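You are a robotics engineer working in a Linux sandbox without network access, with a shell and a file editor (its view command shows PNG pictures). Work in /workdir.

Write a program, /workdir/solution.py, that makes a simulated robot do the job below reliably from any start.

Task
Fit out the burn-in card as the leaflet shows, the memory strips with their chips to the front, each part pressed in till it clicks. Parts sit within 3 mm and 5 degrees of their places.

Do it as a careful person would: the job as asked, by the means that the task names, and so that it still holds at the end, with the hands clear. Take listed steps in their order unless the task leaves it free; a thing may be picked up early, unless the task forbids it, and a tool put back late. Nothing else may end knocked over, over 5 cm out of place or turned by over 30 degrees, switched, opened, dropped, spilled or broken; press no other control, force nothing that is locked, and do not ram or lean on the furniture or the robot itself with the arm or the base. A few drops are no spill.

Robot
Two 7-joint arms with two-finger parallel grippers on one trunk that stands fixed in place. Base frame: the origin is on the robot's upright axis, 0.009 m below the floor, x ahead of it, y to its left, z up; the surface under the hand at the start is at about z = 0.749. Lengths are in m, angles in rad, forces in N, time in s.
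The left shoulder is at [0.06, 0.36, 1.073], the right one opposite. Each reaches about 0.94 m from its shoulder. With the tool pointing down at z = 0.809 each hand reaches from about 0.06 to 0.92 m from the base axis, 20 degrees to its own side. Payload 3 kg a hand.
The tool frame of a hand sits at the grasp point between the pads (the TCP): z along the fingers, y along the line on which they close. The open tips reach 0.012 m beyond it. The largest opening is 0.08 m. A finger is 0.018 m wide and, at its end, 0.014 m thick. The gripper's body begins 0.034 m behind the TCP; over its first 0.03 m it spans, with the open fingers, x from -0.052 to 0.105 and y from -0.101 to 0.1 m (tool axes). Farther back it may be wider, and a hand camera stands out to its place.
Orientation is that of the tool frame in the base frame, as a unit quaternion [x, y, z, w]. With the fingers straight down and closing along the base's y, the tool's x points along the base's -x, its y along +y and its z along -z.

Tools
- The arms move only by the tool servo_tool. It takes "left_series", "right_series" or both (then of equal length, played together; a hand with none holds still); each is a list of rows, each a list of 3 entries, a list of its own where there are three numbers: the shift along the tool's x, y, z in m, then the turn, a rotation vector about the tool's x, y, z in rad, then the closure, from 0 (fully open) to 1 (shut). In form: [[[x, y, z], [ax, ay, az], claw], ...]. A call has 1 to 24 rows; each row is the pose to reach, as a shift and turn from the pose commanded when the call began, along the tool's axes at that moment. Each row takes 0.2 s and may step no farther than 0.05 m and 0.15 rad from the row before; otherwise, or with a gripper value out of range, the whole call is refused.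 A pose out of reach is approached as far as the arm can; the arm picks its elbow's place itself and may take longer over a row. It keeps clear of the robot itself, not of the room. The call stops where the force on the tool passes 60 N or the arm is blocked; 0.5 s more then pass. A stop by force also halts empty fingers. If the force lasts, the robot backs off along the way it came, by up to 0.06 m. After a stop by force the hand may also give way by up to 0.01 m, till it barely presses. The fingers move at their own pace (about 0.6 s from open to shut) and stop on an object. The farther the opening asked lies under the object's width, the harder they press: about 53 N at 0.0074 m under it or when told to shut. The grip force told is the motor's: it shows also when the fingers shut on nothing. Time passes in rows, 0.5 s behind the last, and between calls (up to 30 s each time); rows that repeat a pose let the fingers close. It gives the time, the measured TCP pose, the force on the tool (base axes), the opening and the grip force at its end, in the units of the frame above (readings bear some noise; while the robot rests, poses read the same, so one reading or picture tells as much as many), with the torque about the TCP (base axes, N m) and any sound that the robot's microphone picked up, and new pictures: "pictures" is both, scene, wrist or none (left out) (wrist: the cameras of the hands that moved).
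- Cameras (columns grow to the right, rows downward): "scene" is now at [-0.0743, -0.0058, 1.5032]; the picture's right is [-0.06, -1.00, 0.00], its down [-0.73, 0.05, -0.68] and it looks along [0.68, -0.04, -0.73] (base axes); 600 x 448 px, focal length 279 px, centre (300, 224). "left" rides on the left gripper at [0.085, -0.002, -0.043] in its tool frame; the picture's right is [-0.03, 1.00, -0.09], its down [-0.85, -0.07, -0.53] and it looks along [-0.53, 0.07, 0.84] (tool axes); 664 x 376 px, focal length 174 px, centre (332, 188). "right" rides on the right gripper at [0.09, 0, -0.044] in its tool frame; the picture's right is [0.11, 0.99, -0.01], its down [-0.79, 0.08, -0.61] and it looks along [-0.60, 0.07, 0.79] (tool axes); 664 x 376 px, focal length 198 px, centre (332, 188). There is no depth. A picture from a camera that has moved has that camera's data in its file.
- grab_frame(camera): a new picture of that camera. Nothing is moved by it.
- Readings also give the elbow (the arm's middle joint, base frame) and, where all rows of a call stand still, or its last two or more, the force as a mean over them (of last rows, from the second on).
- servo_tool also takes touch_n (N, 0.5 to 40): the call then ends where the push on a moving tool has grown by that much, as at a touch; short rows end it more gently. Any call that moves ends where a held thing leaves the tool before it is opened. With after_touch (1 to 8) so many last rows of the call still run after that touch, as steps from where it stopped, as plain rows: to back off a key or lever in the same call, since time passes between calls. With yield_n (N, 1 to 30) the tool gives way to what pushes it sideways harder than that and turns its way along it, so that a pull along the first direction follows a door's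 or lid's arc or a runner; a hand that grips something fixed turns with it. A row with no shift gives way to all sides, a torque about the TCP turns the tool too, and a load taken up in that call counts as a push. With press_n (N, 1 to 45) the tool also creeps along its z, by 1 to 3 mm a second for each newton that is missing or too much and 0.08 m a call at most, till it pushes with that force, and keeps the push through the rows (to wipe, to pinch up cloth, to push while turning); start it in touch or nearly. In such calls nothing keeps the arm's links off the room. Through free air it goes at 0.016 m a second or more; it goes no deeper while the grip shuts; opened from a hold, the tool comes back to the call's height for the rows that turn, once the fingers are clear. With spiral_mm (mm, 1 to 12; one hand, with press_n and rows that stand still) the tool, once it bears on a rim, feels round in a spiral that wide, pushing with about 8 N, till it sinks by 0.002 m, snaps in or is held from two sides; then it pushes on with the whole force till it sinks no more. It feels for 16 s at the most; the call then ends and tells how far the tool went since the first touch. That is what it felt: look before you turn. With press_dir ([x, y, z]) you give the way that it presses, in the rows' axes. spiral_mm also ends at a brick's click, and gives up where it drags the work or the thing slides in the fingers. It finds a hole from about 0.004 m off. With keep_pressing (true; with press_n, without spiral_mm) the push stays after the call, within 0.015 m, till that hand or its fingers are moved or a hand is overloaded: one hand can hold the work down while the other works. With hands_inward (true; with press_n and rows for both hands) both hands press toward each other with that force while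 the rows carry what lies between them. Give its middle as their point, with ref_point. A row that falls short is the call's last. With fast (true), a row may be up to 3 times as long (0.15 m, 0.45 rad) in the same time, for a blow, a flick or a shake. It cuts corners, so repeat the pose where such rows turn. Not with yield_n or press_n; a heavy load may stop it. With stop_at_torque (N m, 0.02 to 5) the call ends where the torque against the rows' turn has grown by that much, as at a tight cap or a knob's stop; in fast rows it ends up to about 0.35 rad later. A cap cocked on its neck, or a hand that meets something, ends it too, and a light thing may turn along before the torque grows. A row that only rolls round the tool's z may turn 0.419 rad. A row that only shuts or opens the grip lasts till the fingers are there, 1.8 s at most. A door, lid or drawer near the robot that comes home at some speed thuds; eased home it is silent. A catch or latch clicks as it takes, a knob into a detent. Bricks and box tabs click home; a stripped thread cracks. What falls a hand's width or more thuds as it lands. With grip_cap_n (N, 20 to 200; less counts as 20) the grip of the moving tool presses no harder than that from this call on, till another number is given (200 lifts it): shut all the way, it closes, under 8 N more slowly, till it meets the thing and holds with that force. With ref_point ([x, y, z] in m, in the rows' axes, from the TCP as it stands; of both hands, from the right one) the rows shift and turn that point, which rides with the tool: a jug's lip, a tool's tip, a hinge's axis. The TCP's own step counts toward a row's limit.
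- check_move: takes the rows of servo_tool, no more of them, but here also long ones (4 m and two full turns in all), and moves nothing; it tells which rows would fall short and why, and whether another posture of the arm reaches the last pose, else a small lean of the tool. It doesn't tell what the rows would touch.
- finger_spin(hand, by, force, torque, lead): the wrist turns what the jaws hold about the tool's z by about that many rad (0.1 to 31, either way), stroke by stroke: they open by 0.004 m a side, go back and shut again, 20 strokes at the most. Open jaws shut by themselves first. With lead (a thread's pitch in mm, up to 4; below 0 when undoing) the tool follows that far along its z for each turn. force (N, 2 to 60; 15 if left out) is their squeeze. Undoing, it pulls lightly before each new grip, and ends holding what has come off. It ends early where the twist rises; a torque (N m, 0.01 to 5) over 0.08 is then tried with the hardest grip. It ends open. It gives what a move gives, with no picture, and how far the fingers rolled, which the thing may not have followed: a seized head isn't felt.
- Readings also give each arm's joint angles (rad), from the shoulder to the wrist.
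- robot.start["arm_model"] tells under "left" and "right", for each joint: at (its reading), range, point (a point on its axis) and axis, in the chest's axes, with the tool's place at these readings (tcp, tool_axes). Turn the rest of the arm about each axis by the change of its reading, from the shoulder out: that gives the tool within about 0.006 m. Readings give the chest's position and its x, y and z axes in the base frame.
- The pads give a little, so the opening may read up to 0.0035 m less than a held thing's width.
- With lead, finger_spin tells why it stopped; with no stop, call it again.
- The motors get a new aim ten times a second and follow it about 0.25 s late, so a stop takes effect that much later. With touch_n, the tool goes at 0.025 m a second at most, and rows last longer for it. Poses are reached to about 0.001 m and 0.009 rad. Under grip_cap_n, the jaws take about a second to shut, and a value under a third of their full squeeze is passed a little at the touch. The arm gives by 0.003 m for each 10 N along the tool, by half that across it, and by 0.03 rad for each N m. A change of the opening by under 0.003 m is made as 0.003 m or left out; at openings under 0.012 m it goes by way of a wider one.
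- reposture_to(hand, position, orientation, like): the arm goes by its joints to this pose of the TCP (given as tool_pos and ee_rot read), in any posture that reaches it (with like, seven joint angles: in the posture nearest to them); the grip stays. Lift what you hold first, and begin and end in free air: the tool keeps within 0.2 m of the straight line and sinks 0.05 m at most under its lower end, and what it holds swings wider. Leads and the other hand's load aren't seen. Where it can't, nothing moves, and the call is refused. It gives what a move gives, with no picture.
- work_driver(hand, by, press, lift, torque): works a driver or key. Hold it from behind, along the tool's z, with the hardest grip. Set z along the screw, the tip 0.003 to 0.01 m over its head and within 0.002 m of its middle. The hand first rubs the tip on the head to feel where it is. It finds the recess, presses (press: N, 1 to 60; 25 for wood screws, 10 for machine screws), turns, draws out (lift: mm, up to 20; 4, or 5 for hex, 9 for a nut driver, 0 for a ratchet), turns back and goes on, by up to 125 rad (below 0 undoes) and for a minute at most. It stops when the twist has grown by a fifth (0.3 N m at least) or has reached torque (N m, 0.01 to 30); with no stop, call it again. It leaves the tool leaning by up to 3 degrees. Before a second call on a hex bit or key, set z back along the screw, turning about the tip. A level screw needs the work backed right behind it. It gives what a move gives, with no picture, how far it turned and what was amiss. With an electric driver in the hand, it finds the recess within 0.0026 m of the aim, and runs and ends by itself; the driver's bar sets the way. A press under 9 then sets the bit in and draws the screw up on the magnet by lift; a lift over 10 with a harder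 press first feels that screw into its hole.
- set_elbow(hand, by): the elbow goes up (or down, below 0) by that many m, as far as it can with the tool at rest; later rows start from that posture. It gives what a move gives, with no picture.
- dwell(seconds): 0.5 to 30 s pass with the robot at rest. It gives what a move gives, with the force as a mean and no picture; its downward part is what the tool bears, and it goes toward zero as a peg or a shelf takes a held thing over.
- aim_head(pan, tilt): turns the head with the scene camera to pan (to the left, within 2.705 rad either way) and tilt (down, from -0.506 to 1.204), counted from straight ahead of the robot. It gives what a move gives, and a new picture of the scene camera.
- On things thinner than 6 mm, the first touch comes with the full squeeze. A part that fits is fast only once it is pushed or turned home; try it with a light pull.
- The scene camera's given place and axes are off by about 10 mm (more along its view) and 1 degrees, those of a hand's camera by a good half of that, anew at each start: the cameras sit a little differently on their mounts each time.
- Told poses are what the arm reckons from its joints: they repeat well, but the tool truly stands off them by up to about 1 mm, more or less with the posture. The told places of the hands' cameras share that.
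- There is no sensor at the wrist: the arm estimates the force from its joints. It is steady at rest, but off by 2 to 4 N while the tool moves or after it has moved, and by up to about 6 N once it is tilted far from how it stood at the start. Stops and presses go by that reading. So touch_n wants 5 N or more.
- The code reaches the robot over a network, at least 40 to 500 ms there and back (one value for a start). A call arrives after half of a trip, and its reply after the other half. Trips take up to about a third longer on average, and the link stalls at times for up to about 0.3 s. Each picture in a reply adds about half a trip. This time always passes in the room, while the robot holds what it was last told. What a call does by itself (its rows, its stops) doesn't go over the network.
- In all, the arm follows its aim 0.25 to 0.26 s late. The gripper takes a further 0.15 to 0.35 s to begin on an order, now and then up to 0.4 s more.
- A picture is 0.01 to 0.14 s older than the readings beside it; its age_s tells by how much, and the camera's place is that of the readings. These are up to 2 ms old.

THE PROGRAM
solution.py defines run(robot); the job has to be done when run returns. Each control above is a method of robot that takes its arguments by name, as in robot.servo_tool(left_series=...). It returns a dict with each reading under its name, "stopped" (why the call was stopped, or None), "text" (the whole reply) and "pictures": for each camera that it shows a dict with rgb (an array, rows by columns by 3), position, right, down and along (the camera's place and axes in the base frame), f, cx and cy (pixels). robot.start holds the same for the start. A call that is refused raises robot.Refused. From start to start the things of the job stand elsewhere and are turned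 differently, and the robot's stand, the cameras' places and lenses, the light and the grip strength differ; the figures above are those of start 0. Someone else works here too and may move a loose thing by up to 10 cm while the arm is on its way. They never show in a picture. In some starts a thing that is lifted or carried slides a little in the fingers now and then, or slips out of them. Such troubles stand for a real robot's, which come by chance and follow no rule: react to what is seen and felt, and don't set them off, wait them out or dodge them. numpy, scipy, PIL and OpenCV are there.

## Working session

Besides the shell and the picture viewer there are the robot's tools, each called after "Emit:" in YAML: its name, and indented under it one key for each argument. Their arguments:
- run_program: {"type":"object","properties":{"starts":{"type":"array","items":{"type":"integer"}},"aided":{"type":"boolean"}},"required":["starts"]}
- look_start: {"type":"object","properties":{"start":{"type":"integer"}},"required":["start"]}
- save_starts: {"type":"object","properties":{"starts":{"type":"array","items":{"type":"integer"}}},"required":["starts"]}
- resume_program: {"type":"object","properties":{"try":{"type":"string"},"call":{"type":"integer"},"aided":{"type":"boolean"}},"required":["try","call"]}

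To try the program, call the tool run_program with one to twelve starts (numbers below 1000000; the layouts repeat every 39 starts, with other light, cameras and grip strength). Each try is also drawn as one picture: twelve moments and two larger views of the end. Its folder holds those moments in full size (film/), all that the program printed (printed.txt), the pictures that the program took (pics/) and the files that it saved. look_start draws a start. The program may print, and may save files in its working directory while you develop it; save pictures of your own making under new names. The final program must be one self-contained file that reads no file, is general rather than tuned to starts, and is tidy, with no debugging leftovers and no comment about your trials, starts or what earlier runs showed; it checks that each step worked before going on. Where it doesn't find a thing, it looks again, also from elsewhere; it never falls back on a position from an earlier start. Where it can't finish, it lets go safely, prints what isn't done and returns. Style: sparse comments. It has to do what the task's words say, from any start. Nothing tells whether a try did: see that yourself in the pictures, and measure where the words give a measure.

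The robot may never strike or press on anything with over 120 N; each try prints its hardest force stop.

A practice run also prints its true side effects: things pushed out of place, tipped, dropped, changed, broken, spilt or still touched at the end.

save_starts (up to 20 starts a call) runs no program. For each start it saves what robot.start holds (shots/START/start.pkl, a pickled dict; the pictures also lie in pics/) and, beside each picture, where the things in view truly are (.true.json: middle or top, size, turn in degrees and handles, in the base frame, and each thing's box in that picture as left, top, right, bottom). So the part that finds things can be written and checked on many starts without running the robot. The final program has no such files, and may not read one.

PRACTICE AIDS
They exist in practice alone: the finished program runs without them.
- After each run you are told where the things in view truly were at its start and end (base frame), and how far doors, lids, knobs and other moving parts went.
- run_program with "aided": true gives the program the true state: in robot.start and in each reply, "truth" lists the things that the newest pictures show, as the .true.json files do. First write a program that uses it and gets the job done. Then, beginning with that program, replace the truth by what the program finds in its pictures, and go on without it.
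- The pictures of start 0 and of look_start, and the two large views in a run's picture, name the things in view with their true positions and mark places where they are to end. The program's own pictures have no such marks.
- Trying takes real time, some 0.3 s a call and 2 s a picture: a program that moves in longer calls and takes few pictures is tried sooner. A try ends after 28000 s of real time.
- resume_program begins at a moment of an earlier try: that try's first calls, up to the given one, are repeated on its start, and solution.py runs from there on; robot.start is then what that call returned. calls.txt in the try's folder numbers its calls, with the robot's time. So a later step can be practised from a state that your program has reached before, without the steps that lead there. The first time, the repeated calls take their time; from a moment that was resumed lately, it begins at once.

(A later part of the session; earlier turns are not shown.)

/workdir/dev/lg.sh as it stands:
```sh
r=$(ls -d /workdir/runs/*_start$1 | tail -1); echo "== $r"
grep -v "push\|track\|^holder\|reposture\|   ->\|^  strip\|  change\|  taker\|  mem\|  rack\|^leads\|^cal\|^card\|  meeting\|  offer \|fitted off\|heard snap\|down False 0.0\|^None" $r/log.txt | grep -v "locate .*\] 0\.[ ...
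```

View /workdir/v/a.png

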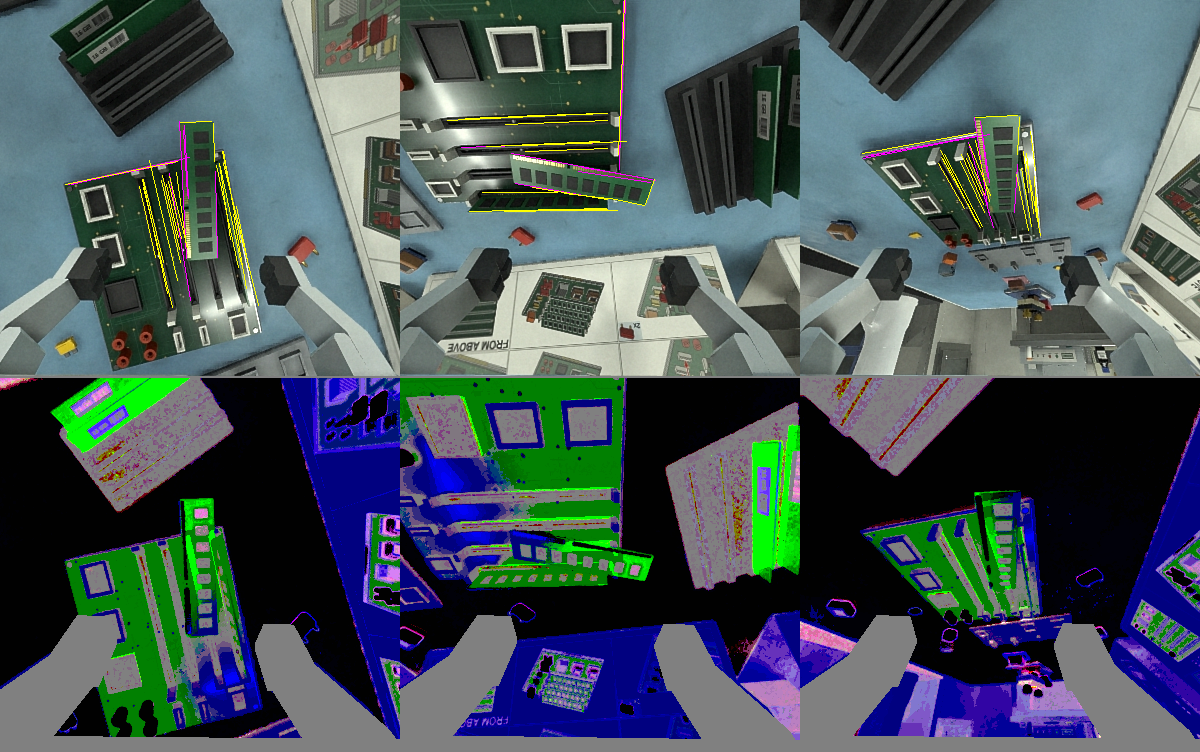

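```bash
cd /workdir; bash dev/lg.sh 94 1 90 | grep -v "confirm\|seat cost\|pressed True\|touch"; bash dev/lg.sh 41 1 90 | grep -v "confirm\|seat cost\|pressed True\|touch"
```

```text
== /workdir/runs/032_start94
strip (-22, 70, 8.1) t 121.3
  locate [675.5 281.63 770.18] 0.62 off [0.5 -0.7 -0.2] yaw 0 tilt 1/2
  pick left 1.8 w 2 tilt 0 grip [0. 0. 10.] off [0.8 -0.4 -0.1] yaw -1 tilt 2/0
  closed 2.3 1.8 38.4 [0.2 -0.2 0.8]
  lost at [706. 62. 846.]
TROUBLE it slipped out of the fingers
strip (-22, 70, 8.1) t 271.8
  locate [696.6 64.45 772.31] 0.72 off [-0.6 -1.5 -1.4] yaw -0 tilt 90/90
  pick right 6.4 w 29 tilt 0 grip [45. 10. 0.] off [-0.6 -1.5 -1.4] yaw -0 tilt 90/90
  down True 0.8 [-1.2 -1.8 1.4]
  closed 29.0 28.8 18.2 [-1.1 -1.6 0.8]
! right [693. 20. 805.] stopped in row 3 (right hand): the held thing left the tool; the commanded pose is now the measured one []
TROUBLE the arm was held up
strip (-22, 70, 8.1) t 423.6
  lost at [472. 107. 787.]
TROUBLE it slipped out of the fingers
strip (-22, 70, 8.1) t 428.9
  locate [674.1 274.61 766.97] 0.69 off [0.8 0.4 -0.1] yaw -0 tilt 90/90
  pick left 3.9 w 2 tilt 0 grip [0. 0. 12.8] off [0.9 0.1 -0.2] yaw -0 tilt 4/0
  closed 2.3 1.8 39.1 [0.8 1.1 0.3]
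  pressed False [-0.4 -0.1 7.8 -0.1 0.1 0.1]
  held left [-0.2 -0.1 -0.1 -1.2 0. -0.] 0.93 off [0.4 -0.9 0.2] yaw 0 tilt 71/71
  pressed False [-0.2 -0. 8. -0.1 -0.2 -0.2]
  held left [-2. 0.1 2.5 0.8 -0.8 -0.1] 0.85 off [0.2 -0.4 0.4] yaw -0 tilt 71/71
  pressed False [-0.9 -1.1 9.9 -0.3 -0.1 0.1]
TROUBLE it doesn't go into its socket
strip (-22, 70, 8.1) t 800.3
  locate [697.7 64.77 771.76] 0.67 off [0.3 -0.8 -0.9] yaw -0 tilt 90/90
  pick left 6.8 w 29 tilt 0 grip [-45. 11.2 0.] off [0.3 -0.8 -0.9] yaw -0 tilt 90/90
  down True -3.0 [-1.4 0.8 5.9]
  closed 29.0 28.8 18.3 [-0.5 0.9 7.]
  closed 2.3 2.1 38.5 [-3.9 1.3 1.]
strip (-22, 45, 8.1) t 916.8
  locate [421.4 79.31 750.55] 0.93 off [0.6 -0.3 0.4] yaw 0 tilt 90/90
  pick right 7.0 w 29 tilt 0 grip [-45. 11.2 0.] off [0.6 -0.3 0.4] yaw 0 tilt 90/90
  down True -3.0 [-2.5 -3.6 4.5]
  closed 29.0 28.8 19.0 [-2.1 -1.4 6.2]
  closed 2.3 2.1 38.6 [-1.4 -0.4 -0.6]
  lost at [610. 46. 840.]
TROUBLE it slipped out of the fingers
strip (-22, 45, 8.1) t 1022.5
  locate [598.3 58.45 771.08] 0.72 off [0.6 -0.5 1.] yaw 0 tilt 90/90
  pick right 6.1 w 29 tilt 0 grip [-45. -10. 0.] off [0.6 -0.5 1.] yaw 0 tilt 90/90
  closed 29.0 28.8 18.3 [-0.8 -0.7 0.4]
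  closed 2.3 2.1 39.6 [-0.3 0.4 -0.2]
strip (-22, 20, 8.1) t 1228.3
  locate [674.0 275.03 767.31] 0.65 off [1. -0. -0.4] yaw -1 tilt 90/90
  pick left 3.9 w 2 tilt 0 grip [0. 0. 19.] off [0.4 -0.4 -0.] yaw -1 tilt 1/0
  closed 2.3 1.5 39.2 [1.3 0. 1.6]
strip (-22, -5, 8.1) t 1306.5
  locate [673.9 274.47 769.31] 0.65 off [1. 1.5 -2.4] yaw -0 tilt 90/99
  pick left 10.3 w 29 tilt 9 grip [45. 11.2 0.] off [1. 1.5 -2.4] yaw -0 tilt 90/99
  down True -3.0 [-1.3 1.2 4.8]
  closed 29.0 0.0 2.4 [1.3 -0.4 2.9]
TROUBLE the fingers missed it
strip (-22, -5, 8.1) t 1353.2
  locate [669.6 319.17 750.32] 0.78 off [0.4 -0.2 0.6] yaw -0 tilt 90/90
  no way 0 []
  locate [636.9 69.87 778.8] 0.41 off [20.2 -2.9 0.2] yaw -0 tilt 1/179
  locate [670.4 317.87 749.83] 0.78 off [-0.4 1.1 1.1] yaw -0 tilt 90/90
  no way 0 []
CRASH RACK_SLOTS) else ():
== /workdir/runs/032_start41
strip (-22, 70, 8.1) t 130.4
  pick right 2.2 w 2 tilt 10 grip [1.74 0. 9.85] off [-0. 1.3 0.] yaw -0 tilt 2/0
  down True -3.0 [-2.1 -3.3 0.8]
  closed 2.3 1.7 66.1 [0.6 -1.9 1.1]
  lost at [657. 127. 819.]
TROUBLE it slipped out of the fingers
strip (-22, 70, 8.1) t 308.5
  locate [631.1 161.03 755.63] 0.46 off [-0.1 1.9 -1.7] yaw -1 tilt 17/167
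  pick right 7.3 w 2 tilt 10 grip [1.74 0. 9.85] off [-0.3 1.6 0.1] yaw 0 tilt 4/0
  down True -3.0 [-1.4 -0.8 0.9]
  closed 2.3 2.0 65.9 [-1.2 -0.8 1.8]
strip (-22, 45, 8.1) t 516.0
  locate [627.5 173.21 751.04] 0.75 off [0.4 0.8 -0.1] yaw -0 tilt 59/60
  pick left 22.3 rough w 25 tilt 45 grip [70.36 9.02 4.82] off [0.4 0.8 -0.1] yaw -0 tilt 59/60
  closed 25.0 3.6 19.7 [-2.6 -2.8 6.3]
  lost at [561. 151. 785.]
TROUBLE it slipped out of the fingers
strip (-22, 45, 8.1) t 590.0
  pick left 3.1 w 2 tilt 10 grip [-2.38 0. 13.49] off [-0.2 2. 0.] yaw 0 tilt 4/0
  closed 2.3 1.7 65.8 [-0.2 -0.9 -0.3]
  lost at [739. -18. 834.]
TROUBLE it slipped out of the fingers
strip (-22, 45, 8.1) t 779.2
  locate [723.1 -4.6 760.36] 0.56 off [-0.2 0.6 -1.4] yaw 0 tilt 37/38
  pick right 12.1 rough w 12 tilt 0 grip [0.12 4.02 12.23] off [-0.2 0.6 -1.4] yaw 0 tilt 37/38
  closed 11.7 2.0 23.1 [7.6 -0.1 6.6]
  held right [0. -0.5 0.2 3.2 -2.2 0.3] 0.89 off [-0.9 1.5 -0.9] yaw 0 tilt 71/72
strip (-22, 20, 8.1) t 1013.6
  locate [702.4 -23.16 768.36] 0.43 off [35.7 4.2 -4.4] yaw -179 tilt 1/21
  locate [689.8 64.25 764.43] 0.44 off [-43.8 75.7 -9.4] yaw -162 tilt 2/23
  pick right 2.9 w 2 tilt 0 grip [0. 0. 14.5] off [-0.7 2. 0.] yaw 0 tilt 2/0
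  closed 2.3 1.3 66.2 [-1.8 -1.8 0.3]
  lost at [689. 43. 828.]
TROUBLE it slipped out of the fingers
strip (-22, 20, 8.1) t 1123.6
  locate [665.8 81.55 744.93] 0.81 off [0.1 1.4 -0.] yaw -0 tilt 90/92
  no way 0 []
  locate [665.7 81.47 745.17] 0.81 off [0.2 1.5 -0.3] yaw -0 tilt 90/90
  no way 0 []
  locate [679.0 71.69 750.4] 0.45 off [-13. 11.4 -5.4] yaw 179 tilt 90/150
  locate [679.4 -596.52 748.43] 0.47 off [58.5 577.5 15.6] yaw 151 tilt 0/177
TROUBLE it wasn't found where a hand can take it
strip (-22, 20, 8.1) t 1433.8
  locate [677.4 71.41 750.12] 0.45 off [-11.5 11.7 -5.1] yaw -2 tilt 90/29
CRASH RACK_SLOTS) else ():
                 ~~~~~~~~~~~~~~~^^^^^^^^^^^^^^^^^^^^^^
  File "solution.py", line 1584, in loose_part
    T, share = locate(shots, self.shape, place, bench.table, scene)
               ~~~~~~^^^^^^^^^^^^^^^^^^^^^^^^^^^^^^^^^^^^^^^^^^^^^^
  File "solution.py", line 761, in locate
    poses = stray_strips(shots, evidence, place, table, scene)
  File "solution.py", line 748, in stray_strips
    for ends in itertools.islice(long_edges(shots, place, table, scene), 30):
                ~~~~~~~~~~~~~~~~^^^^^^^^^^^^^^^^^^^^^^^^^^^^^^^^^^^^^^^^^^^^
  File "solution.py", line 713, in long_edges
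    segments = cv2.createLineSegmentDetector().detect(np.clip(channel, 0, 255).astype(np.uint8))[0].reshape(-1, 2, 2)
               ^^^^^^^^^^^^^^^^^^^^^^^^^^^^^^^^^^^^^^^^^^^^^^^^^^^^^^^^^^^^^^^^^^^^^^^^^^^^^^^^^^^^^^^^^^^^
AttributeError: 'NoneType' object has no attribute 'reshape'
```

```bash
cd /workdir; bash dev/lg.sh 53 1 90 200 | grep -v "confirm\|pressed True\|touch" | grep -B9 -A3 "held up"; grep -h "change" runs/032_start53/log.txt | tr '\n' ' '
```

```text
  seat cost [inf]
  offers [None, None, None, None, None, None] 0
TROUBLE it can't be fitted as it is held
strip (-22, 70, 8.1) t 512.3
  locate [515.0 82.26 733.63] 0.89 off [-0.1 -0.3 -0.5] yaw -0 tilt 90/90
  pick right 6.0 w 30 tilt 10 grip [47.62 -10.9 0.] off [-0.1 -0.3 -0.5] yaw -0 tilt 90/90
  down True 1.0 [0. 1. 0.3]
  closed 30.0 29.9 20.3 [-0.1 1.1 0.3]
! right [557. 58. 768.] stopped in row 3 (right hand): the held thing left the tool; the commanded pose is now the measured one []
TROUBLE the arm was held up
strip (-22, 70, 8.1) t 581.3
  lost at [497. 24. 771.]
TROUBLE it slipped out of the fingers
  change 0.0265   change 0.0   change 0.0127   change 0.0118   change 0.0 
```

```bash
cd /workdir && ls && wc -l src/*.py dev/*.py && cat build.sh && cat dev/wrap.py
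```

```text
base.py
build.sh
cal0.pkl
cal0.py
dev
mont.py
o.py
pics
pr.sh
runs
shots
solution.py
src
start0
t.py
tr.py
v
   193 src/10_geometry.py
    80 src/20_models.py
   112 src/30_camera.py
    75 src/35_card.py
    78 src/38_room.py
   342 src/40_parts.py
   244 src/45_bench.py
   273 src/50_arm.py
   680 src/60_job.py
    75 dev/collect.py
    27 dev/dims.py
    31 dev/drops.py
    65 dev/e.py
    10 dev/ed.py
    13 dev/faces.py
    22 dev/fitcard.py
    32 dev/fitparts.py
    18 dev/force.py
    84 dev/geo0.py
    14 dev/held.py
    14 dev/hm.py
    15 dev/kindstat.py
    66 dev/lib.py
    18 dev/lp.py
     9 dev/map.py
    17 dev/post.py
    21 dev/ps.py
    12 dev/q.py
     6 dev/qq.py
    18 dev/recal.py
    17 dev/regress.py
    15 dev/sim.py
    34 dev/st.py
    24 dev/stiff.py
    20 dev/stray.py
    17 dev/t.py
    12 dev/t2.py
    10 dev/t3.py
    60 dev/wrap.py
  2873 total
cd /workdir; cat src/*.py dev/wrap.py > solution.py; [ -n "$1" ] && sed -i "s/^SKIP = ()/SKIP = '$1'/" solution.py; [ -n "$2" ] && sed -i "s/^DROP = {}/DROP = $2/" solution.py; python3 -c "import solution"


import pickle, time, traceback, copy
np.set_printoptions(suppress=True, precision=2, linewidth=200)
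SKIP = ()
DROP = {}
DROPS = []
DICE = np.random.default_rng()
KEPT, LOG, JOB, FAILS = [], [], [], []
NAMES = {'flash': 'flash carrier', 'sink': 'heat sink', 'relay': 'orange relay', 'fuse': 'blade fuse', 'link': 'bias link', 'strip': 'memory strip'}
def log(*a):
    import re, resource
    m = resource.getrusage(0).ru_maxrss // 1000
    if m > MEM[0] + 20: MEM[0] = m; LOG.append(f'  mem {m}')
    LOG.append(re.sub(r'(?<=\S) +', ' ', ' '.join(str(x) for x in a)).replace('[ ', '[').replace(' ]', ']'))
def keep(tag, shots, *a):
    KEPT.append((tag, [dict({k: copy.deepcopy(v) for k, v in s.__dict__.items() if k not in ('rgb', 'open', 'bare', 'camera')}, camera=dict(s.camera.__dict__), n=NUM[id(s.rgb)], open=cv2.imencode('.png', s.open)[1]) for s in shots], copy.deepcopy(a), len(LOG)))
NUM, Q, MEM = {}, [], [0]
def off(job, T):
    if 'truth' not in job.robot.start: return ''
    c = apply(T, (job.shape.corners.min(0) + job.shape.corners.max(0)) / 2)
    ts = [t for t in job.robot.truth if t['name'] == NAMES[job.kind]]
    if not ts: return 'off ?'
    t = min(ts, key=lambda t: norm(np.array(t['centre']) * 1000 - c)); m = 180 if job.kind == 'strip' else 90
    return f"off {(np.array(t['centre']) * 1000 - c).round(1)} yaw {(t['yaw'] - heading(T[:3, 0]) + m) % (2 * m) - m:.0f} tilt {t['tilt']}/{np.degrees(np.arccos(np.clip(T[2, 2], -1, 1))):.0f}"
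class Spy:
    def __init__(s, r): s.r, s.truth, s.n, s.calls = r, [], 0, 0
    def __getattr__(s, k):
        f = getattr(s.r, k)
        if k in ('start', 'Refused'): return f
        def g(**kw):
            hit = None
            if k == 'servo_tool' and DROP and len(kw) == 1:
                (key, rows), = kw.items(); arm = JOB[0].arms[key[0] == 'l']; job = JOB[0]
                steps = norm(np.diff([[0, 0, 0]] + [row[0] for row in rows], axis=0), axis=1)
                if arm.load and not arm.other.load and steps.sum() > .08:
                    hit = next((i for i in range(len(rows) - 1) if DICE.random() < DROP.get(job.kind, DROP.get('', 0)) * steps[i] * (not DROP.get('over') or job.bench.exact.depth(apply(arm.aim, np.array(rows[i + 1][0]) * 1000) * [1, 1, 0]) > job.bench.table + 2) * (DROPS.count(job.mouth) < DROP.get('most', 9))), None)
            if hit is not None:
                DROPS.append(job.mouth)
                loose = float(1 - min(arm.gap + 12, 80) / 80)
                f(**{key: [[a, b, c if i < hit - 1 else loose] for i, (a, b, c) in enumerate(rows[:hit + 2])]})
                r = dict(f(**{key: [[[0, 0, 0], [0, 0, 0], 1.]] * 2}), stopped='dropped')
            else: r = f(**kw)
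            s.calls += 1
            if 'left_elbow' in r: Q.append((s.calls, len(LOG), r['time_s'], *[np.r_[r[n + '_joint angles'], r[n + '_elbow'], r[n + '_tool_pos'], r[n + '_ee_rot'], r[n + '_opening'], r[n + '_ft_force']] for n in ('right', 'left')]))
            if r.get('truth'): s.truth = r['truth']
            if k == 'grab_frame': NUM[id(r['pictures'][kw['camera']]['rgb'])] = s.n; s.n += 1
            return r
        return g
_run, _Job = run, Job
def Job(robot):
    JOB.append(_Job(robot)); return JOB[-1]
def run(robot):
    t0, spy = time.process_time(), Spy(robot)
    try: _run(spy)
    except Exception: log('CRASH', traceback.format_exc()[-900:])
    open('log.txt', 'w').write('\n'.join(LOG) + '\n')
    pickle.dump(Q, open('q.pkl', 'wb'))
    pickle.dump((JOB[0].bench.scale, KEPT), open('kept.pkl', 'wb'))
    print('fitted', len(JOB[0].bench.fitted), 'calls', spy.calls, 'pics', spy.n, 'mem', MEM[0], 'cpu', round(time.process_time() - t0), [l[8:50] if l[0] == 'T' else l[-200:] for l in LOG if l.startswith(('TROUBLE', 'CRASH'))][:8])
```

```bash
cd /workdir && cat src/60_job.py | head -520
```

```text
# ---------------------------------------------------------------- the job

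Way = namedtuple('Way', 'cost arm part grip width rough pull', defaults=(False, None))


class Job:
    def __init__(self, robot):
        self.robot, self.reply, self.clicked, self.card_lost = robot, robot.start, False, False
        self.bench, self.random = Bench(), np.random.default_rng(0)
        self.arms = [Arm(self, 'right', -1), Arm(self, 'left', 1)]
        self.overview, self.survey_shots, self.hints = [], [], {kind: [] for kind in BODY}
        self.failed, self.vain_searches = [], 0
        self.kind = self.mouth = self.places = self.rest_force = self.trouble = None

    def note(self, reply):
        self.reply = reply
        self.clicked |= self.rest_force is not None and 'snap' in str(reply.get('heard'))
        if reply.get('heard'): log('  heard', reply.get('heard'))  #D
        for arm in self.arms:
            if arm.load and arm.is_empty:
                arm.load = None
                if not (arm.other.load or self.clicked):
                    self.places = None
                    self.hints[self.kind] += [(arm.pose @ inv(arm.grip))[:3, 3]] * 2
                    log('  lost at', arm.pose[:3, 3].round())  #D
                    arm.aim = arm.pose
                    arm.other.aim = arm.other.pose
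                    raise Trouble('it slipped out of the fingers')
        return reply

    @property
    def shape(self):
        return self.bench.shape(self.kind)

    @property
    def seats(self):
        return self.bench.seats(self.kind, self.mouth)

    @property
    def station(self):
        """The spot on the mat in front of the card over which the hands meet."""
        return apply(self.bench.card, np.array([0, -185, -BOARD * self.bench.scale]))

    def nearest_arm(self, place):
        return min(self.arms, key=lambda arm: norm(place - arm.shoulder))

    # ------------------------------------------------------------ looking

    def look_down(self):
        """Takes pictures from above everything and finds the card roughly."""
        for reach in (0, 70, -70):
            self.overview = []
            for arm in self.arms:
                for y in (400, 60):
                    arm.travel(frame([550 - y / 6 + reach, y * arm.side, 1070], tool(180, 8)))
                    self.overview += arm.shoot_pair(60)
            level = frame([650, 0, self.bench.card[2, 3]])
            card, _, likeness = max((spot_card(shot, level, 330) for shot in self.overview[2::4]), key=lambda found: found[2])
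            log('card like', round(likeness, 2))  #D
            if likeness > .3:
                return card
        raise Trouble("the card isn't in sight")

    def set_up(self):
        """Finds the card and calibrates both hand cameras on it."""
        bench = self.bench
        bench.card, bench.scale, bench.cloud = self.look_down(), .97, np.zeros((0, 3))
        bench.see(self.overview)
        for arm in self.arms:
            middle, shots = heading(bench.card[:3, 3] - arm.shoulder) + 180 - 45 * arm.side, []
            for twist, tilt, distance in CALIBRATION_VIEWS + self.random.uniform(-3, 3, CALIBRATION_VIEWS.shape):
                changes = np.array(list(itertools.product((1, .8), range(-30, 31, 10), (0, 40))))
                poses = np.array([viewpoint(bench.card[:3, 3], middle - arm.side * twist * share, tilt + lean, distance + more)
                                  for share, lean, more in changes])
                poses = poses[np.argsort(abs(changes - [1, 0, 0]) @ [60, 1, .5] + 15 * arm.strain(poses))]
                free = bench.wide.depth(apply(poses, np.vstack(hand_points(80)))).max(1) < -10
                if any(map(arm.visit, poses[free & (arm.strain(poses) < .9)][:8:2])):
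                    shots.append(arm.shoot())
            if len(shots) < 7:
                raise Trouble("the card can't be seen from enough sides")
            first = arm is self.arms[0]
            card, scale, share = calibrate(shots, bench.card, bench.scale, 4 if first else .1)
            log('cal', arm.name, len(shots), card[:3, 3], round(scale, 4), round(share, 2), arm.camera.error)  #D
            if share < .4:
                raise Trouble("the card's sockets can't be made out")
            if first:
                bench.card, bench.table = card, card[2, 3] - BOARD * scale
            bench.scale = scale
            front = apply(card, np.array([(x, y, -BOARD) for x in range(-200, 201, 20) for y in range(-220, -99, 20)]))
            arm.camera.mat = np.median(np.vstack([sample(shot.rgb, shot.project(front)[None])[0, shot.sees(front)]
                                                  for shot in shots]), 0)
            arm.offset, arm.aim = arm.offset + (bench.card - card)[:3, 3], shifted(arm.aim, (bench.card - card)[:3, 3])

    def track_card(self, shots):
        """Updates the card's pose; tells whether it was found near where it was."""
        bench = self.bench
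        shape = Shape(bench.card_solids(), spacing=2.5)
        start = frame([*bench.card[:2, 3], bench.table + BOARD * bench.scale], bench.card[:3, :3])
        fits = [fit_edges(shots, shape, start, FLAT, reaches=(8, 6, 4, 3, 2, 2, 1.5, 1.2)[skip:]) for skip in (0, 2, 4)]
        card, share = max(fits, key=lambda fit: fit[1])
        log('  track', difference(card, bench.card)[[0, 1, 2, 5]], np.round([s for _, s in fits], 2))  #D
        keep('track', shots, bench.card, card, list(bench.fitted))  #D
        self.card_lost = share < .29
        if not self.card_lost:
            bench.card = card
        return not self.card_lost

    def find_card_again(self):
        bench = self.bench
        bench.card = self.look_down()
        bench.chart()
        if not self.track_card(self.nearest_arm(bench.card[:3, 3]).look(bench.card[:3, 3], 220, 3)):
            raise Trouble("the card's sockets can't be made out")
        self.places = None

    def survey(self):
        """Maps the bench around the card."""
        bench, shots = self.bench, []
        for spot in SURVEY + self.random.uniform(-40, 40, SURVEY.shape) if self.survey_shots else SURVEY[2:-1]:
            place = apply(bench.card, np.r_[spot, -BOARD])
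            shots += self.arms[int(spot[0] < 0)].look(place, 235, 1)
        for shot in self.overview:
            shot.correct(shot.camera.error)
        bench.cloud = np.zeros((0, 3))
        bench.see(self.overview)
        bench.cloud = bench.cloud[bench.cloud[:, 2] > bench.table + 60]
        self.survey_shots, self.places = shots, {}
        for place in self.likely_places('holder')[:2]:
            holder, share = locate_holder(self.shots_of(place), bench.shape('holder'), place, bench.table)
            log('holder', holder[:3, 3], round(share, 2), len(shots))  #D
            if share > .33:
                bench.stands['holder'] = holder
                break
        bench.see(shots)
        keep('survey', shots, bench.cloud, bench.card, bench.stands, list(bench.fitted))  #D

    def likely_places(self, kind):
        bench = self.bench
        known = placed(bench.card_solids(), bench.card)
        places = likely_places(self.survey_shots[::2], kind, apply(bench.card, np.array([50, 0, -BOARD])), 500, known)
        return [place for place in places[:20] if bench.near.depth(place) < 55 and self.shots_of(place)]

    def shots_of(self, place):
        pairs = [pair for pair in zip(self.survey_shots[::2], self.survey_shots[1::2])
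                 if pair[0].sees(place[None])[0] and self.bench.in_sight(place, pair[0].eye[None])[0]]
        return sum(sorted(pairs, key=lambda pair: norm(pair[0].eye - place))[:3], ())

    def leads(self):
        """The places at which to look for the part, the likeliest first."""
        bench, kind = self.bench, self.kind
        if self.places is None:
            self.survey()
        if kind not in self.places:
            places = self.likely_places(kind)[:6] + [place for place in bench.lumps() if kind == 'sink' and self.shots_of(place)]
            if kind != 'strip':
                scene = Shape(bench.known(), spacing=4)
                fits = [locate(self.shots_of(place), self.shape, place, bench.table, scene) for place in places]
                log('leads', [(T[:2, 3].round().tolist(), round(float(share), 2)) for T, share in fits])  #D
                places = [np.r_[T[:2, 3], max(apply(T, self.shape.corners)[:, 2].min(), bench.table + 5)]
                          for T, share in sorted(fits, key=lambda fit: -fit[1]) if share > .3]
            self.places[kind] = [tuple(place) for place in places[:5]]
        self.places[kind][:0] = [(x, y, 5 + bench.exact.depth(np.array([x, y, 0]))) for x, y, _ in self.hints[kind]]
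        self.hints[kind] = []
        return self.places[kind]

    def sightings(self, leads):
        """Looks closely at the leads; yields each with the poses of the parts found there."""
        bench, kind = self.bench, self.kind
        for lead in list(leads):
            place = np.array(lead)
            shots = self.nearest_arm(place).look(place + (20 if kind == 'strip' else 5) * Z, 150, 3)
            if len(shots) < 4:
                continue
            bench.see(shots)
            keep('look', shots, kind, place, bench.table, bench.known())  #D
            poses = self.strips(shots, place) if kind == 'strip' else self.loose_part(shots, place)
            if poses:
                yield lead, poses
            else:
                self.places[kind].remove(lead)

    def loose_part(self, shots, place, racked=()):
        """The part's pose in a list, which is empty if it doesn't fit the shots or another kind fits them better."""
        bench, scene = self.bench, Shape(self.bench.known(racked), spacing=4)
        T, share = locate(shots, self.shape, place, bench.table, scene)
        log('  locate', T[:3, 3], round(share, 2), off(self, T))  #D
        if share < max(.5 - .03 * self.vain_searches, .42) or bench.is_fitted(T):
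            return []
        for kind in BODY.keys() - {self.kind, 'strip'} if share < .7 and self.kind != 'strip' else ():
            rival, rival_share = locate(shots, bench.shape(kind), place, bench.table, scene)
            if rival_share > share and norm((rival - T)[:3, 3]) < 18:
                log('  rather', kind, round(rival_share, 2))  #D
                return []
        return [T]

    def strips(self, shots, place):
        """The poses of the strips near the place, in their rack or astray."""
        bench, upright = self.bench, self.upright_strips(shots, place)
        racked = list(filter(bench.is_racked, upright))
        for stray in self.loose_part(shots, place, racked) if len(racked + bench.fitted) < len(RACK_SLOTS) else ():
            return [stray] + [T for T in upright if norm((apply(inv(stray) @ T, 15 * Z) - 15 * Z)[1:]) > 6]
        return upright

    def upright_strips(self, shots, place, aside=45):
        """Also finds the rack in which they stand."""
        bench = self.bench
        strips = [T for T in standing_strips(shots, place, bench.table, bench.scale) if not bench.is_fitted(T)]
        if not strips:
            return []
        middle, across = np.mean(strips, 0)[:3, 3], .75 * strips[0][:3, 1]
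        arm = self.nearest_arm(middle)
        if norm((middle - place)[:2]) > aside and (nearer := arm.look(middle + 5 * Z, 150, 3)):
            return self.upright_strips(nearer, middle, 2 * aside)
        shots = [arm.shoot() for _ in arm.views(middle, 150, (Z + across, Z - across))] + shots[2::2]
        keep('strips', shots, strips)  #D
        fits = refine_strips(shots, self.shape, strips, bench.table + RACKED * bench.scale)
        for (T, share), S in zip(fits, strips): log('  strip', difference(inv(S) @ T, np.eye(4)).round(1), round(share, 2), off(self, T))  #D
        rack, share = locate_rack(shots, bench.shape('rack'), [T for T, _ in fits], bench.table, bench.scale)
        log('  rack', rack[:2, 3], round(share, 2))  #D
        if share > .42:
            bench.stands['rack'] = rack
        return [T for T, share in fits if share > (.25 if bench.is_racked(T) else .4)]

    # ------------------------------------------------------------ planning

    def pose_costs(self, poses, gap):
        """For each arm, the costs of bringing its hand to the poses."""
        strains = {arm: arm.strain(np.array([poses, shifted(poses, 50 * Z), poses @ frame(-45 * Z)])).max(0) for arm in self.arms}
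        costs = np.full(len(poses), np.inf)
        k = np.flatnonzero((np.minimum(*strains.values()) < 1) & (poses[:, 2, 2] < -.55))
        costs[k] = self.bench.crowding(poses[k], gap)
        return {arm: np.where(strain < 1, costs + 2 * strain ** 2, np.inf) for arm, strain in strains.items()}

    def seat_costs(self, grips, width):
        """For each arm, the costs of pressing the part in with the grips, either way round."""
        costs = [self.pose_costs(seat @ grips, width + SLACK) for seat in self.seats]
        return {arm: np.array([cost[arm] for cost in costs]) for arm in self.arms}

    def weigh_seating(self, limit=5.5):
        """Works out for each arm what each grip would cost at the socket, and the grips to take a part over with."""
        self.seating, self.takers = [], {arm: [] for arm in self.arms}
        for width, grips, weak, awkward in grips_of(self.kind, self.bench.scale):
            k = np.flatnonzero(awkward < limit)
            self.seating.append({arm: np.full(len(grips), np.inf) for arm in self.arms})
            for arm, costs in self.seat_costs(grips[k], width).items():
                self.seating[-1][arm][k] = costs = costs.min(0) + awkward[k] + weak[k]
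                self.takers[arm] += [(costs[i], width, grips[k[i]]) for i in np.argsort(costs)[:250] if costs[i] < 8]
        for takers in self.takers.values():
            takers.sort(key=lambda taker: taker[0])

    def pick_costs(self, poses, width):
        """For each arm, the costs of gripping in the poses; one like an earlier attempt costs more."""
        raised = shifted(poses, .8 * Z)
        extra = 6 * (1 + poses[:, 2, 2]) + self.bench.tightness(raised, width + SLACK)
        for failed in self.failed:
            likeness = abs(poses[:, :3, 1] @ failed[:3, 1]) * (poses[:, :3, 2] @ failed[:3, 2])
            extra = extra + 3 * likeness ** 8 * np.exp(-norm((poses - failed)[:, :3, 3], axis=1) / 15)
        return [(arm, costs + extra) for arm, costs in self.pose_costs(raised, width + SLACK).items()]

    def handing_costs(self, giver, grips, width):
        takers = self.takers[giver.other]
        costs, choices = best_takers(grips, width, takers, .8)
        axes = facing(grips[:, :3, 2], np.array([takers[k][2][:3, 2] for k in choices]), giver.side)
        return HANDOVER + costs + np.minimum(giver.strain(frame(self.station + 70 * Z, axes) @ grips), 1.5) ** 2

    def ways_to_pick(self, T):
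        """The ways to pick up the part at T, with the cost of what has to follow."""
        ways = []
        for (width, grips, weak, _), seating in zip(grips_of(self.kind, self.bench.scale), self.seating):
            for arm, costs in self.pick_costs(T @ grips, width):
                costs = costs + weak
                k = np.flatnonzero(costs < min(costs) + 6)
                onward = np.minimum(seating[arm][k], DETOUR)
                if len(k) and self.takers[arm.other] and min(costs[k] + onward) > min(costs) + HANDOVER:
                    onward = np.minimum(onward, self.handing_costs(arm, grips[k], width))
                ways += [Way(cost, arm, T, grip, width) for cost, grip in zip(costs[k] + onward, grips[k])]
        if all(way.cost > DETOUR + 2 for way in ways):
            ways += self.rough_ways(T) + (self.righting_ways(T) if self.kind == 'strip' else [])
        if all(way.cost > DRAG for way in ways) and (self.bench.is_on_mat(self.shape, T) or self.bench.is_on_card(T)):
            ways += self.dragging_ways(T)
        return [way for way in ways if way.cost < 40]

    def rough_ways(self, T):
        ways = []
        for width, poses in rough_grips(self.shape, T):
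            for arm, costs in self.pick_costs(poses, width):
                aside = norm(apply(inv(T) @ poses, 7 * Z[None])[:, 0] / [25 if self.kind == 'strip' else 6, 6, 6], axis=1)
                costs = costs + DETOUR + width / 12 + aside
                ways += [Way(cost, arm, T, grip, width, True) for cost, grip in zip(costs, inv(T) @ poses) if cost < 30]
        return ways

    def righting_ways(self, T):
        ways = []
        for width, poses in righting_grips(self.shape, T):
            extra = DETOUR + self.bench.crowding(poses, 2) + norm((poses - T)[:, :3, 3], axis=1) / 12
            for arm, costs in self.pick_costs(poses, width):
                ways += [Way(cost, arm, T, grip, width, True) for cost, grip in zip(costs + extra, inv(T) @ poses)]
        return ways

    def dragging_ways(self, T):
        (poses, aside), ways = touches(self.shape, T), []
        for snag, pull in self.bench.ways_out(self.shape, T) if len(poses) else ():
            later = [self.pose_costs(shifted(poses, share * pull + .8 * Z), 0) for share in (.35, .7, 1)]
            for arm, costs in self.pick_costs(poses, -SLACK):
                costs = costs + DRAG + snag + 3 * aside + np.max([each[arm] for each in later], 0)
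                ways += [Way(cost, arm, T, grip, 0, True, pull) for cost, grip in zip(costs, inv(T) @ poses)]
        return ways

    def taker_for(self, giver, suits, room):
        """The cost, width and grip with which the other hand can best take the part over, if there is one."""
        takers = [taker for taker in self.takers[giver.other] if suits(taker[2])]
        costs, choices = best_takers(giver.grip[None], giver.gap + 1, takers, room)
        return (costs[0], *takers[choices[0]][1:]) if costs[0] < np.inf else None

    def meeting(self, giver):
        """A low, free pose of the part for handing it over, and the other hand's grip on it."""
        taker, options = giver.other, []
        leans = np.array(list(itertools.product((-15, 0, 15), (-30, -15, 0, 15), (-30, 0, 30))))
        shifts = np.array(list(itertools.product((-35, 0, 25, 70), range(-120, 121, 60), (55, 70, 90, 125))))
        extra = np.add.outer(norm(shifts[:, :2], axis=1) / 400 + shifts[:, 2] / 50, norm(leans, axis=1) / 100).ravel()
        offers = [self.taker_for(giver, lambda grip: grip[:3, 1] @ axis > .9, -.4) for axis in (X, Y, Z, -X, -Y, -Z)]
        for cost, _, grip in filter(None, offers):
            axes = facing(giver.grip[:3, 2], grip[:3, 2], giver.side)
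            poses = frame(self.station + shifts[:, None], turn(leans) @ axes).reshape(-1, 4, 4)
            strain = np.max([giver.strain(poses @ giver.grip), *map(taker.strain, [poses @ grip, *taker.approach(poses @ grip)])], 0)
            options += [(strain[k] + extra[k] + cost / 3, poses[k], grip) for k in np.flatnonzero(strain < .9)]
        options.sort(key=lambda option: option[0])
        free = ((T, grip) for _, T, grip in options[:100] + options[100:2000:10]
                if self.bench.crowding(np.array([T @ giver.grip, T @ grip, *taker.approach(T @ grip)]), 50).max() < .3)
        for T, grip in itertools.islice(free, 0, 40, 4):
            if giver.reaches(T @ giver.grip) and taker.reaches(T @ grip):
                log('  meeting', (T[:3, 3] - self.station).round(), [o and round(float(o[0]), 1) for o in offers], grip[:3, 3], grip[:3, 2])  #D
                return T, grip
        log('  offers', [o and round(float(o[0]), 1) for o in offers], len(options))  #D
        raise Trouble("it can't be fitted as it is held")

    # ------------------------------------------------------------ handling

    def pick(self, lead, poses):
        """Takes up one of the parts at the poses, if there is a way; gives the arm that holds it."""
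        bench, shape = self.bench, self.shape
        solids, margin, ways = [apply(T, shape.corners) for T in poses], 12 if self.kind == 'strip' else 5, []
        for T, solid in zip(poses, solids):
            bench.chart(solids, margin, [other for other in solids if other is not solid])
            ways += self.ways_to_pick(T)
        ways.sort(key=lambda way: way.cost + 25 * bench.is_racked(way.part) + 10 * (way.pull is not None))
        bench.chart()
        way = next((way for way in ways[:5] + ways[5:100:5] if way.arm.reaches(way.part @ way.grip)), None)
        if not way:
            log('  no way', len(ways), ways[:1] and ways[0][0])  #D
            return None
        log('  pick', way.arm.name, round(way.cost, 1), 'rough' * way.rough, way.pull if way.pull is not None else '', 'w', round(way.width), 'tilt', round(norm(way.arm.coordinates(way.part @ way.grip)[3:6])), 'grip', way.grip[:3, 3], off(self, way.part))  #D
        self.failed.append(way.part @ way.grip)
        if way.pull is not None:
            self.drag(way)
            raise Trouble('it had to be drawn into the open first')
        self.take(way)
        self.places[self.kind].sort(key=lambda other: other == lead and len(poses) == 1)
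        bench.cloud = bench.beside([apply(way.part, shape.corners)], margin)
        bench.chart()
        if way.rough and self.kind == 'strip' and way.arm.gap < 3:
            way.arm.set_jaws(0, grip_cap_n=200)
            way.arm.grip = centred(way.arm.grip, Y)
            self.inspect(way.arm)
        elif way.rough:
            raise Trouble('it has to be laid in the open first')
        return way.arm

    def come_near(self, way, gap):
        """Brings the hand close to the part and checks that it is still there; gives its pose and the shot."""
        way.arm.jaws = gap
        way.arm.travel(way.part @ way.grip @ frame(-45 * Z))
        shot = way.arm.shoot()
        seen, share = fit_edges([shot], self.shape, way.part, (1, 1, .3, .01, .01, 1), reaches=(3, 2, 1.5, 1.2))
        log('  confirm', difference(seen, way.part)[[0, 1, 2, 5]], round(share, 2))  #D
        keep('confirm', [shot], self.kind, way.part)  #D
        if share < (.2 if self.kind == 'strip' else .3):
            raise Trouble('it was moved')
        return way.part if self.kind == 'strip' else seen, shot

    def drag(self, way):
        arm, (T, _) = way.arm, self.come_near(way, 0)
        self.hints[self.kind].append(T[:3, 3] + way.pull * .8)
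        arm.go(shifted(T @ way.grip, 18 * Z), 10)
        if arm.feel(-24 * Z, 1.5) < 11:
            start = shifted(arm.aim, -3 * Z)
            log('  drag', (arm.aim - T @ way.grip)[2, 3], arm.read('ft_force'))  #D
            arm.play([start] * 2 + arm.line(start, shifted(start, way.pull), 3))
            log('  dragged', (arm.aim - arm.pose)[:3, 3], arm.read('ft_force'))  #D
        arm.go(shifted(arm.aim, 30 * Z), 8)

    def take(self, way):
        """Grips the part and lifts it free of any stand."""
        arm, grip, width = way.arm, way.grip, way.width
        T, shot = self.come_near(way, width + SLACK)
        above, goal = arm.aim, T @ grip
        arm.go(goal @ frame(-45 * Z))
        grounded = self.bench.exact.depth(apply(goal, hand_points(round(width))[0])).max() > -1.6
        left = arm.feel(goal[:3, 2] * 30, 4)
        left = left + 15 if left else arm.feel(goal[:3, 2] * (15 + 3 * grounded), 1.5) - 3 * grounded
        log('  down', grounded, round(left, 1), arm.read('ft_force'))  #D
        if left > 2.5:
            arm.go(above, 8)
            raise Trouble('something is in the way of the fingers')
        arm.close_on(self.shape, T, width, width if way.rough else 4)
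        if T[2, 2] < .95 or self.bench.is_on_mat(self.shape, T):
            return arm.go(shifted(arm.aim, 22 * Z), 4)
        arm.wiggle_up()
        arm.go(above, 8)
        after = arm.shoot(); keep('lift', [shot, after], self.kind); log('  change', round(change(shot, after), 4))  #D
        if change(shot, after) > .02:  #D
        #F if change(shot, arm.shoot()) > .02:
            arm.go(shifted(goal, 18 * Z), 8)
            arm.feel(-18 * Z, 3)
            arm.let_go()
            raise Trouble('its holder came along with it')

    def inspect(self, arm):
        """Shows the part to the other hand's camera to learn how it sits in the fingers."""
        viewer, shots = arm.other, []
        holding = frame(self.station + 120 * Z, tool(-90 * arm.side, 70))
        middle = inv(arm.grip)[:3, 3] * [1, 1, 0]
        eye = apply(holding, np.array([115, 0, 70] if self.kind == 'strip' else [78, 0, 56]))
        view = viewpoint(eye, 90 * arm.side, 60, 0)
        outside = shifted(view, [0, 120 * viewer.side, 30])
        for roll in (-30, 45, 120, 190):
            pose = holding @ frame(R=turn(Z * roll * arm.side)) @ frame(-middle)
            if shots:
                arm.play(arm.line(arm.aim, pose) + [pose])
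            else:
                viewer.park()
                arm.play(arm.route(pose))
                viewer.jaws = 80
                viewer.play(viewer.route(outside) + viewer.line(outside, view) + [view])
            shots.append(viewer.shoot_other())
        viewer.go(outside)
        keep('held', shots, self.kind, inv(arm.grip))  #D
        T, share = locate_held(shots, self.shape, inv(arm.grip) @ BOTH_WAYS[:2 if self.kind == 'strip' else 1], .5, 48)
        log('  held', arm.name, difference(T, inv(arm.grip)).round(1), round(share, 2), off(self, arm.pose @ T))  #D
        if share < .4:
            raise Trouble("it can't be made out in the fingers")
        arm.grip = inv(T)

    def hand_over(self, giver):
        """Has the other hand look at the part and take it over if it can; gives the arm that then holds it."""
        taker, shots = giver.other, []
        T, planned = self.meeting(giver)
        giver.travel(T @ giver.grip)
        taker.jaws, views = 50, taker.approach(T @ planned)
        taker.travel(views[0], together=True)
        for view in views:
            taker.go(view)
            shots.append(taker.shoot_other())
        keep('offer', shots, self.kind, inv(giver.grip))  #D
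        slid, turned = (locate_held(shots, self.shape, [inv(giver.grip)], .01, play) for play in (0, 48))
        T, share = turned if turned[1] > slid[1] + .2 else slid
        log('  offer', giver.name, difference(T, inv(giver.grip)).round(1), round(share, 2), off(self, giver.pose @ T))  #D
        if share < .45:
            taker.go(views[0])
            self.inspect(giver)
            return giver
        giver.grip, T = centred(inv(T)), giver.pose @ T
        offer = self.taker_for(giver, lambda grip: norm(difference(grip, planned)[3:]) < 22, -.9)
        if not offer:
            taker.go(views[0])
            return giver
        _, width, grip = offer
        log('  taker', round(_, 1), 'w', round(width), grip[:3, 3], grip[:3, 2])  #D
        taker.jaws = width + SLACK
        taker.go(T @ grip @ frame(-35 * Z))
        taker.go(T @ grip @ frame(-18 * Z), 9)
        if taker.feel(taker.aim[:3, 2] * 18, 3) > 1.5:
            taker.go(T @ grip @ frame(-45 * Z), 8)
            raise Trouble('the hands are in the way of each other')
        taker.close_on(self.shape, T, width)
        giver.let_go()
        return taker

    def put_down(self, arm):
        """Lays the part on a free spot that both hands reach."""
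        bench, shape = self.bench, arm.load
        spots = self.station + list(itertools.product(range(-80, 21, 20), range(-160, 161, 20), [0]))
        room = cv2.distanceTransform((bench.near.heights < bench.table).astype(np.uint8), cv2.DIST_L2, 3) * AREA[2]
        spot = spots[np.argmax(np.minimum(room[bench.near.cells(spots)], 85) - norm(spots - self.station, axis=1) / 10)]
        turns = np.array([tool(azimuth, tilt) for azimuth in range(0, 360, 30) for tilt in range(-30, 51, 2)])
        parts = frame(spot, turns @ arm.grip[:3, :3].T)
        parts = shifted(parts, np.outer(bench.table - apply(parts, shape.corners)[..., 2].min(1), Z))
        poses = parts @ arm.grip
        tips = apply(poses, hand_points(round(arm.gap))[0])[..., 2].min(1)
        costs = self.pose_costs(shifted(poses, np.outer(np.maximum(bench.table - tips, 0), Z)), arm.gap + SLACK)[arm]
        costs += [norm(difference(levelled(shape, T), T)) / 3 for T in parts]
        arm.travel(shifted(poses[costs.argmin()], 25 * Z))
        arm.feel(-30 * Z, 1.5)
        arm.let_go()
        self.hints[self.kind].append(spot)

    def hover(self, arm, way):
        """Brings the part close over its socket, looking where the card now is; tells whether it got there."""
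        plunge, shots, self.rest_force = PLUNGE[self.kind] * self.bench.scale, [], None
        arm.travel(shifted(self.seats[way] @ arm.grip, (plunge + 50) * Z))
        for height in (12, 5):
            shots.append(arm.shoot())
            if not self.track_card(shots):
                raise Trouble('the card was moved')
            goal = shifted(self.seats[way] @ arm.grip, (plunge + height) * Z)
            drop = (goal - arm.aim)[:3, 3] * Z
            if norm(difference(shifted(arm.aim, drop), goal)) > 1.5:
                arm.go(shifted(goal, -drop), 12)
            if arm.feel(drop, 4) > 2:
                arm.go(shifted(arm.aim, 20 * Z), 5)
                return False
        return True

    def insert(self, arm, way):
        """Feels the part into its socket and presses it; tells whether it may be let go there."""
        home, plunge, rim = self.seats[way] @ arm.grip, PLUNGE[self.kind] * self.bench.scale, 0
        self.clicked, self.rest_force = False, arm.read('ft_force')
        # A strip's slot has a wide, tight funnel: it wants a push, not a search.
```

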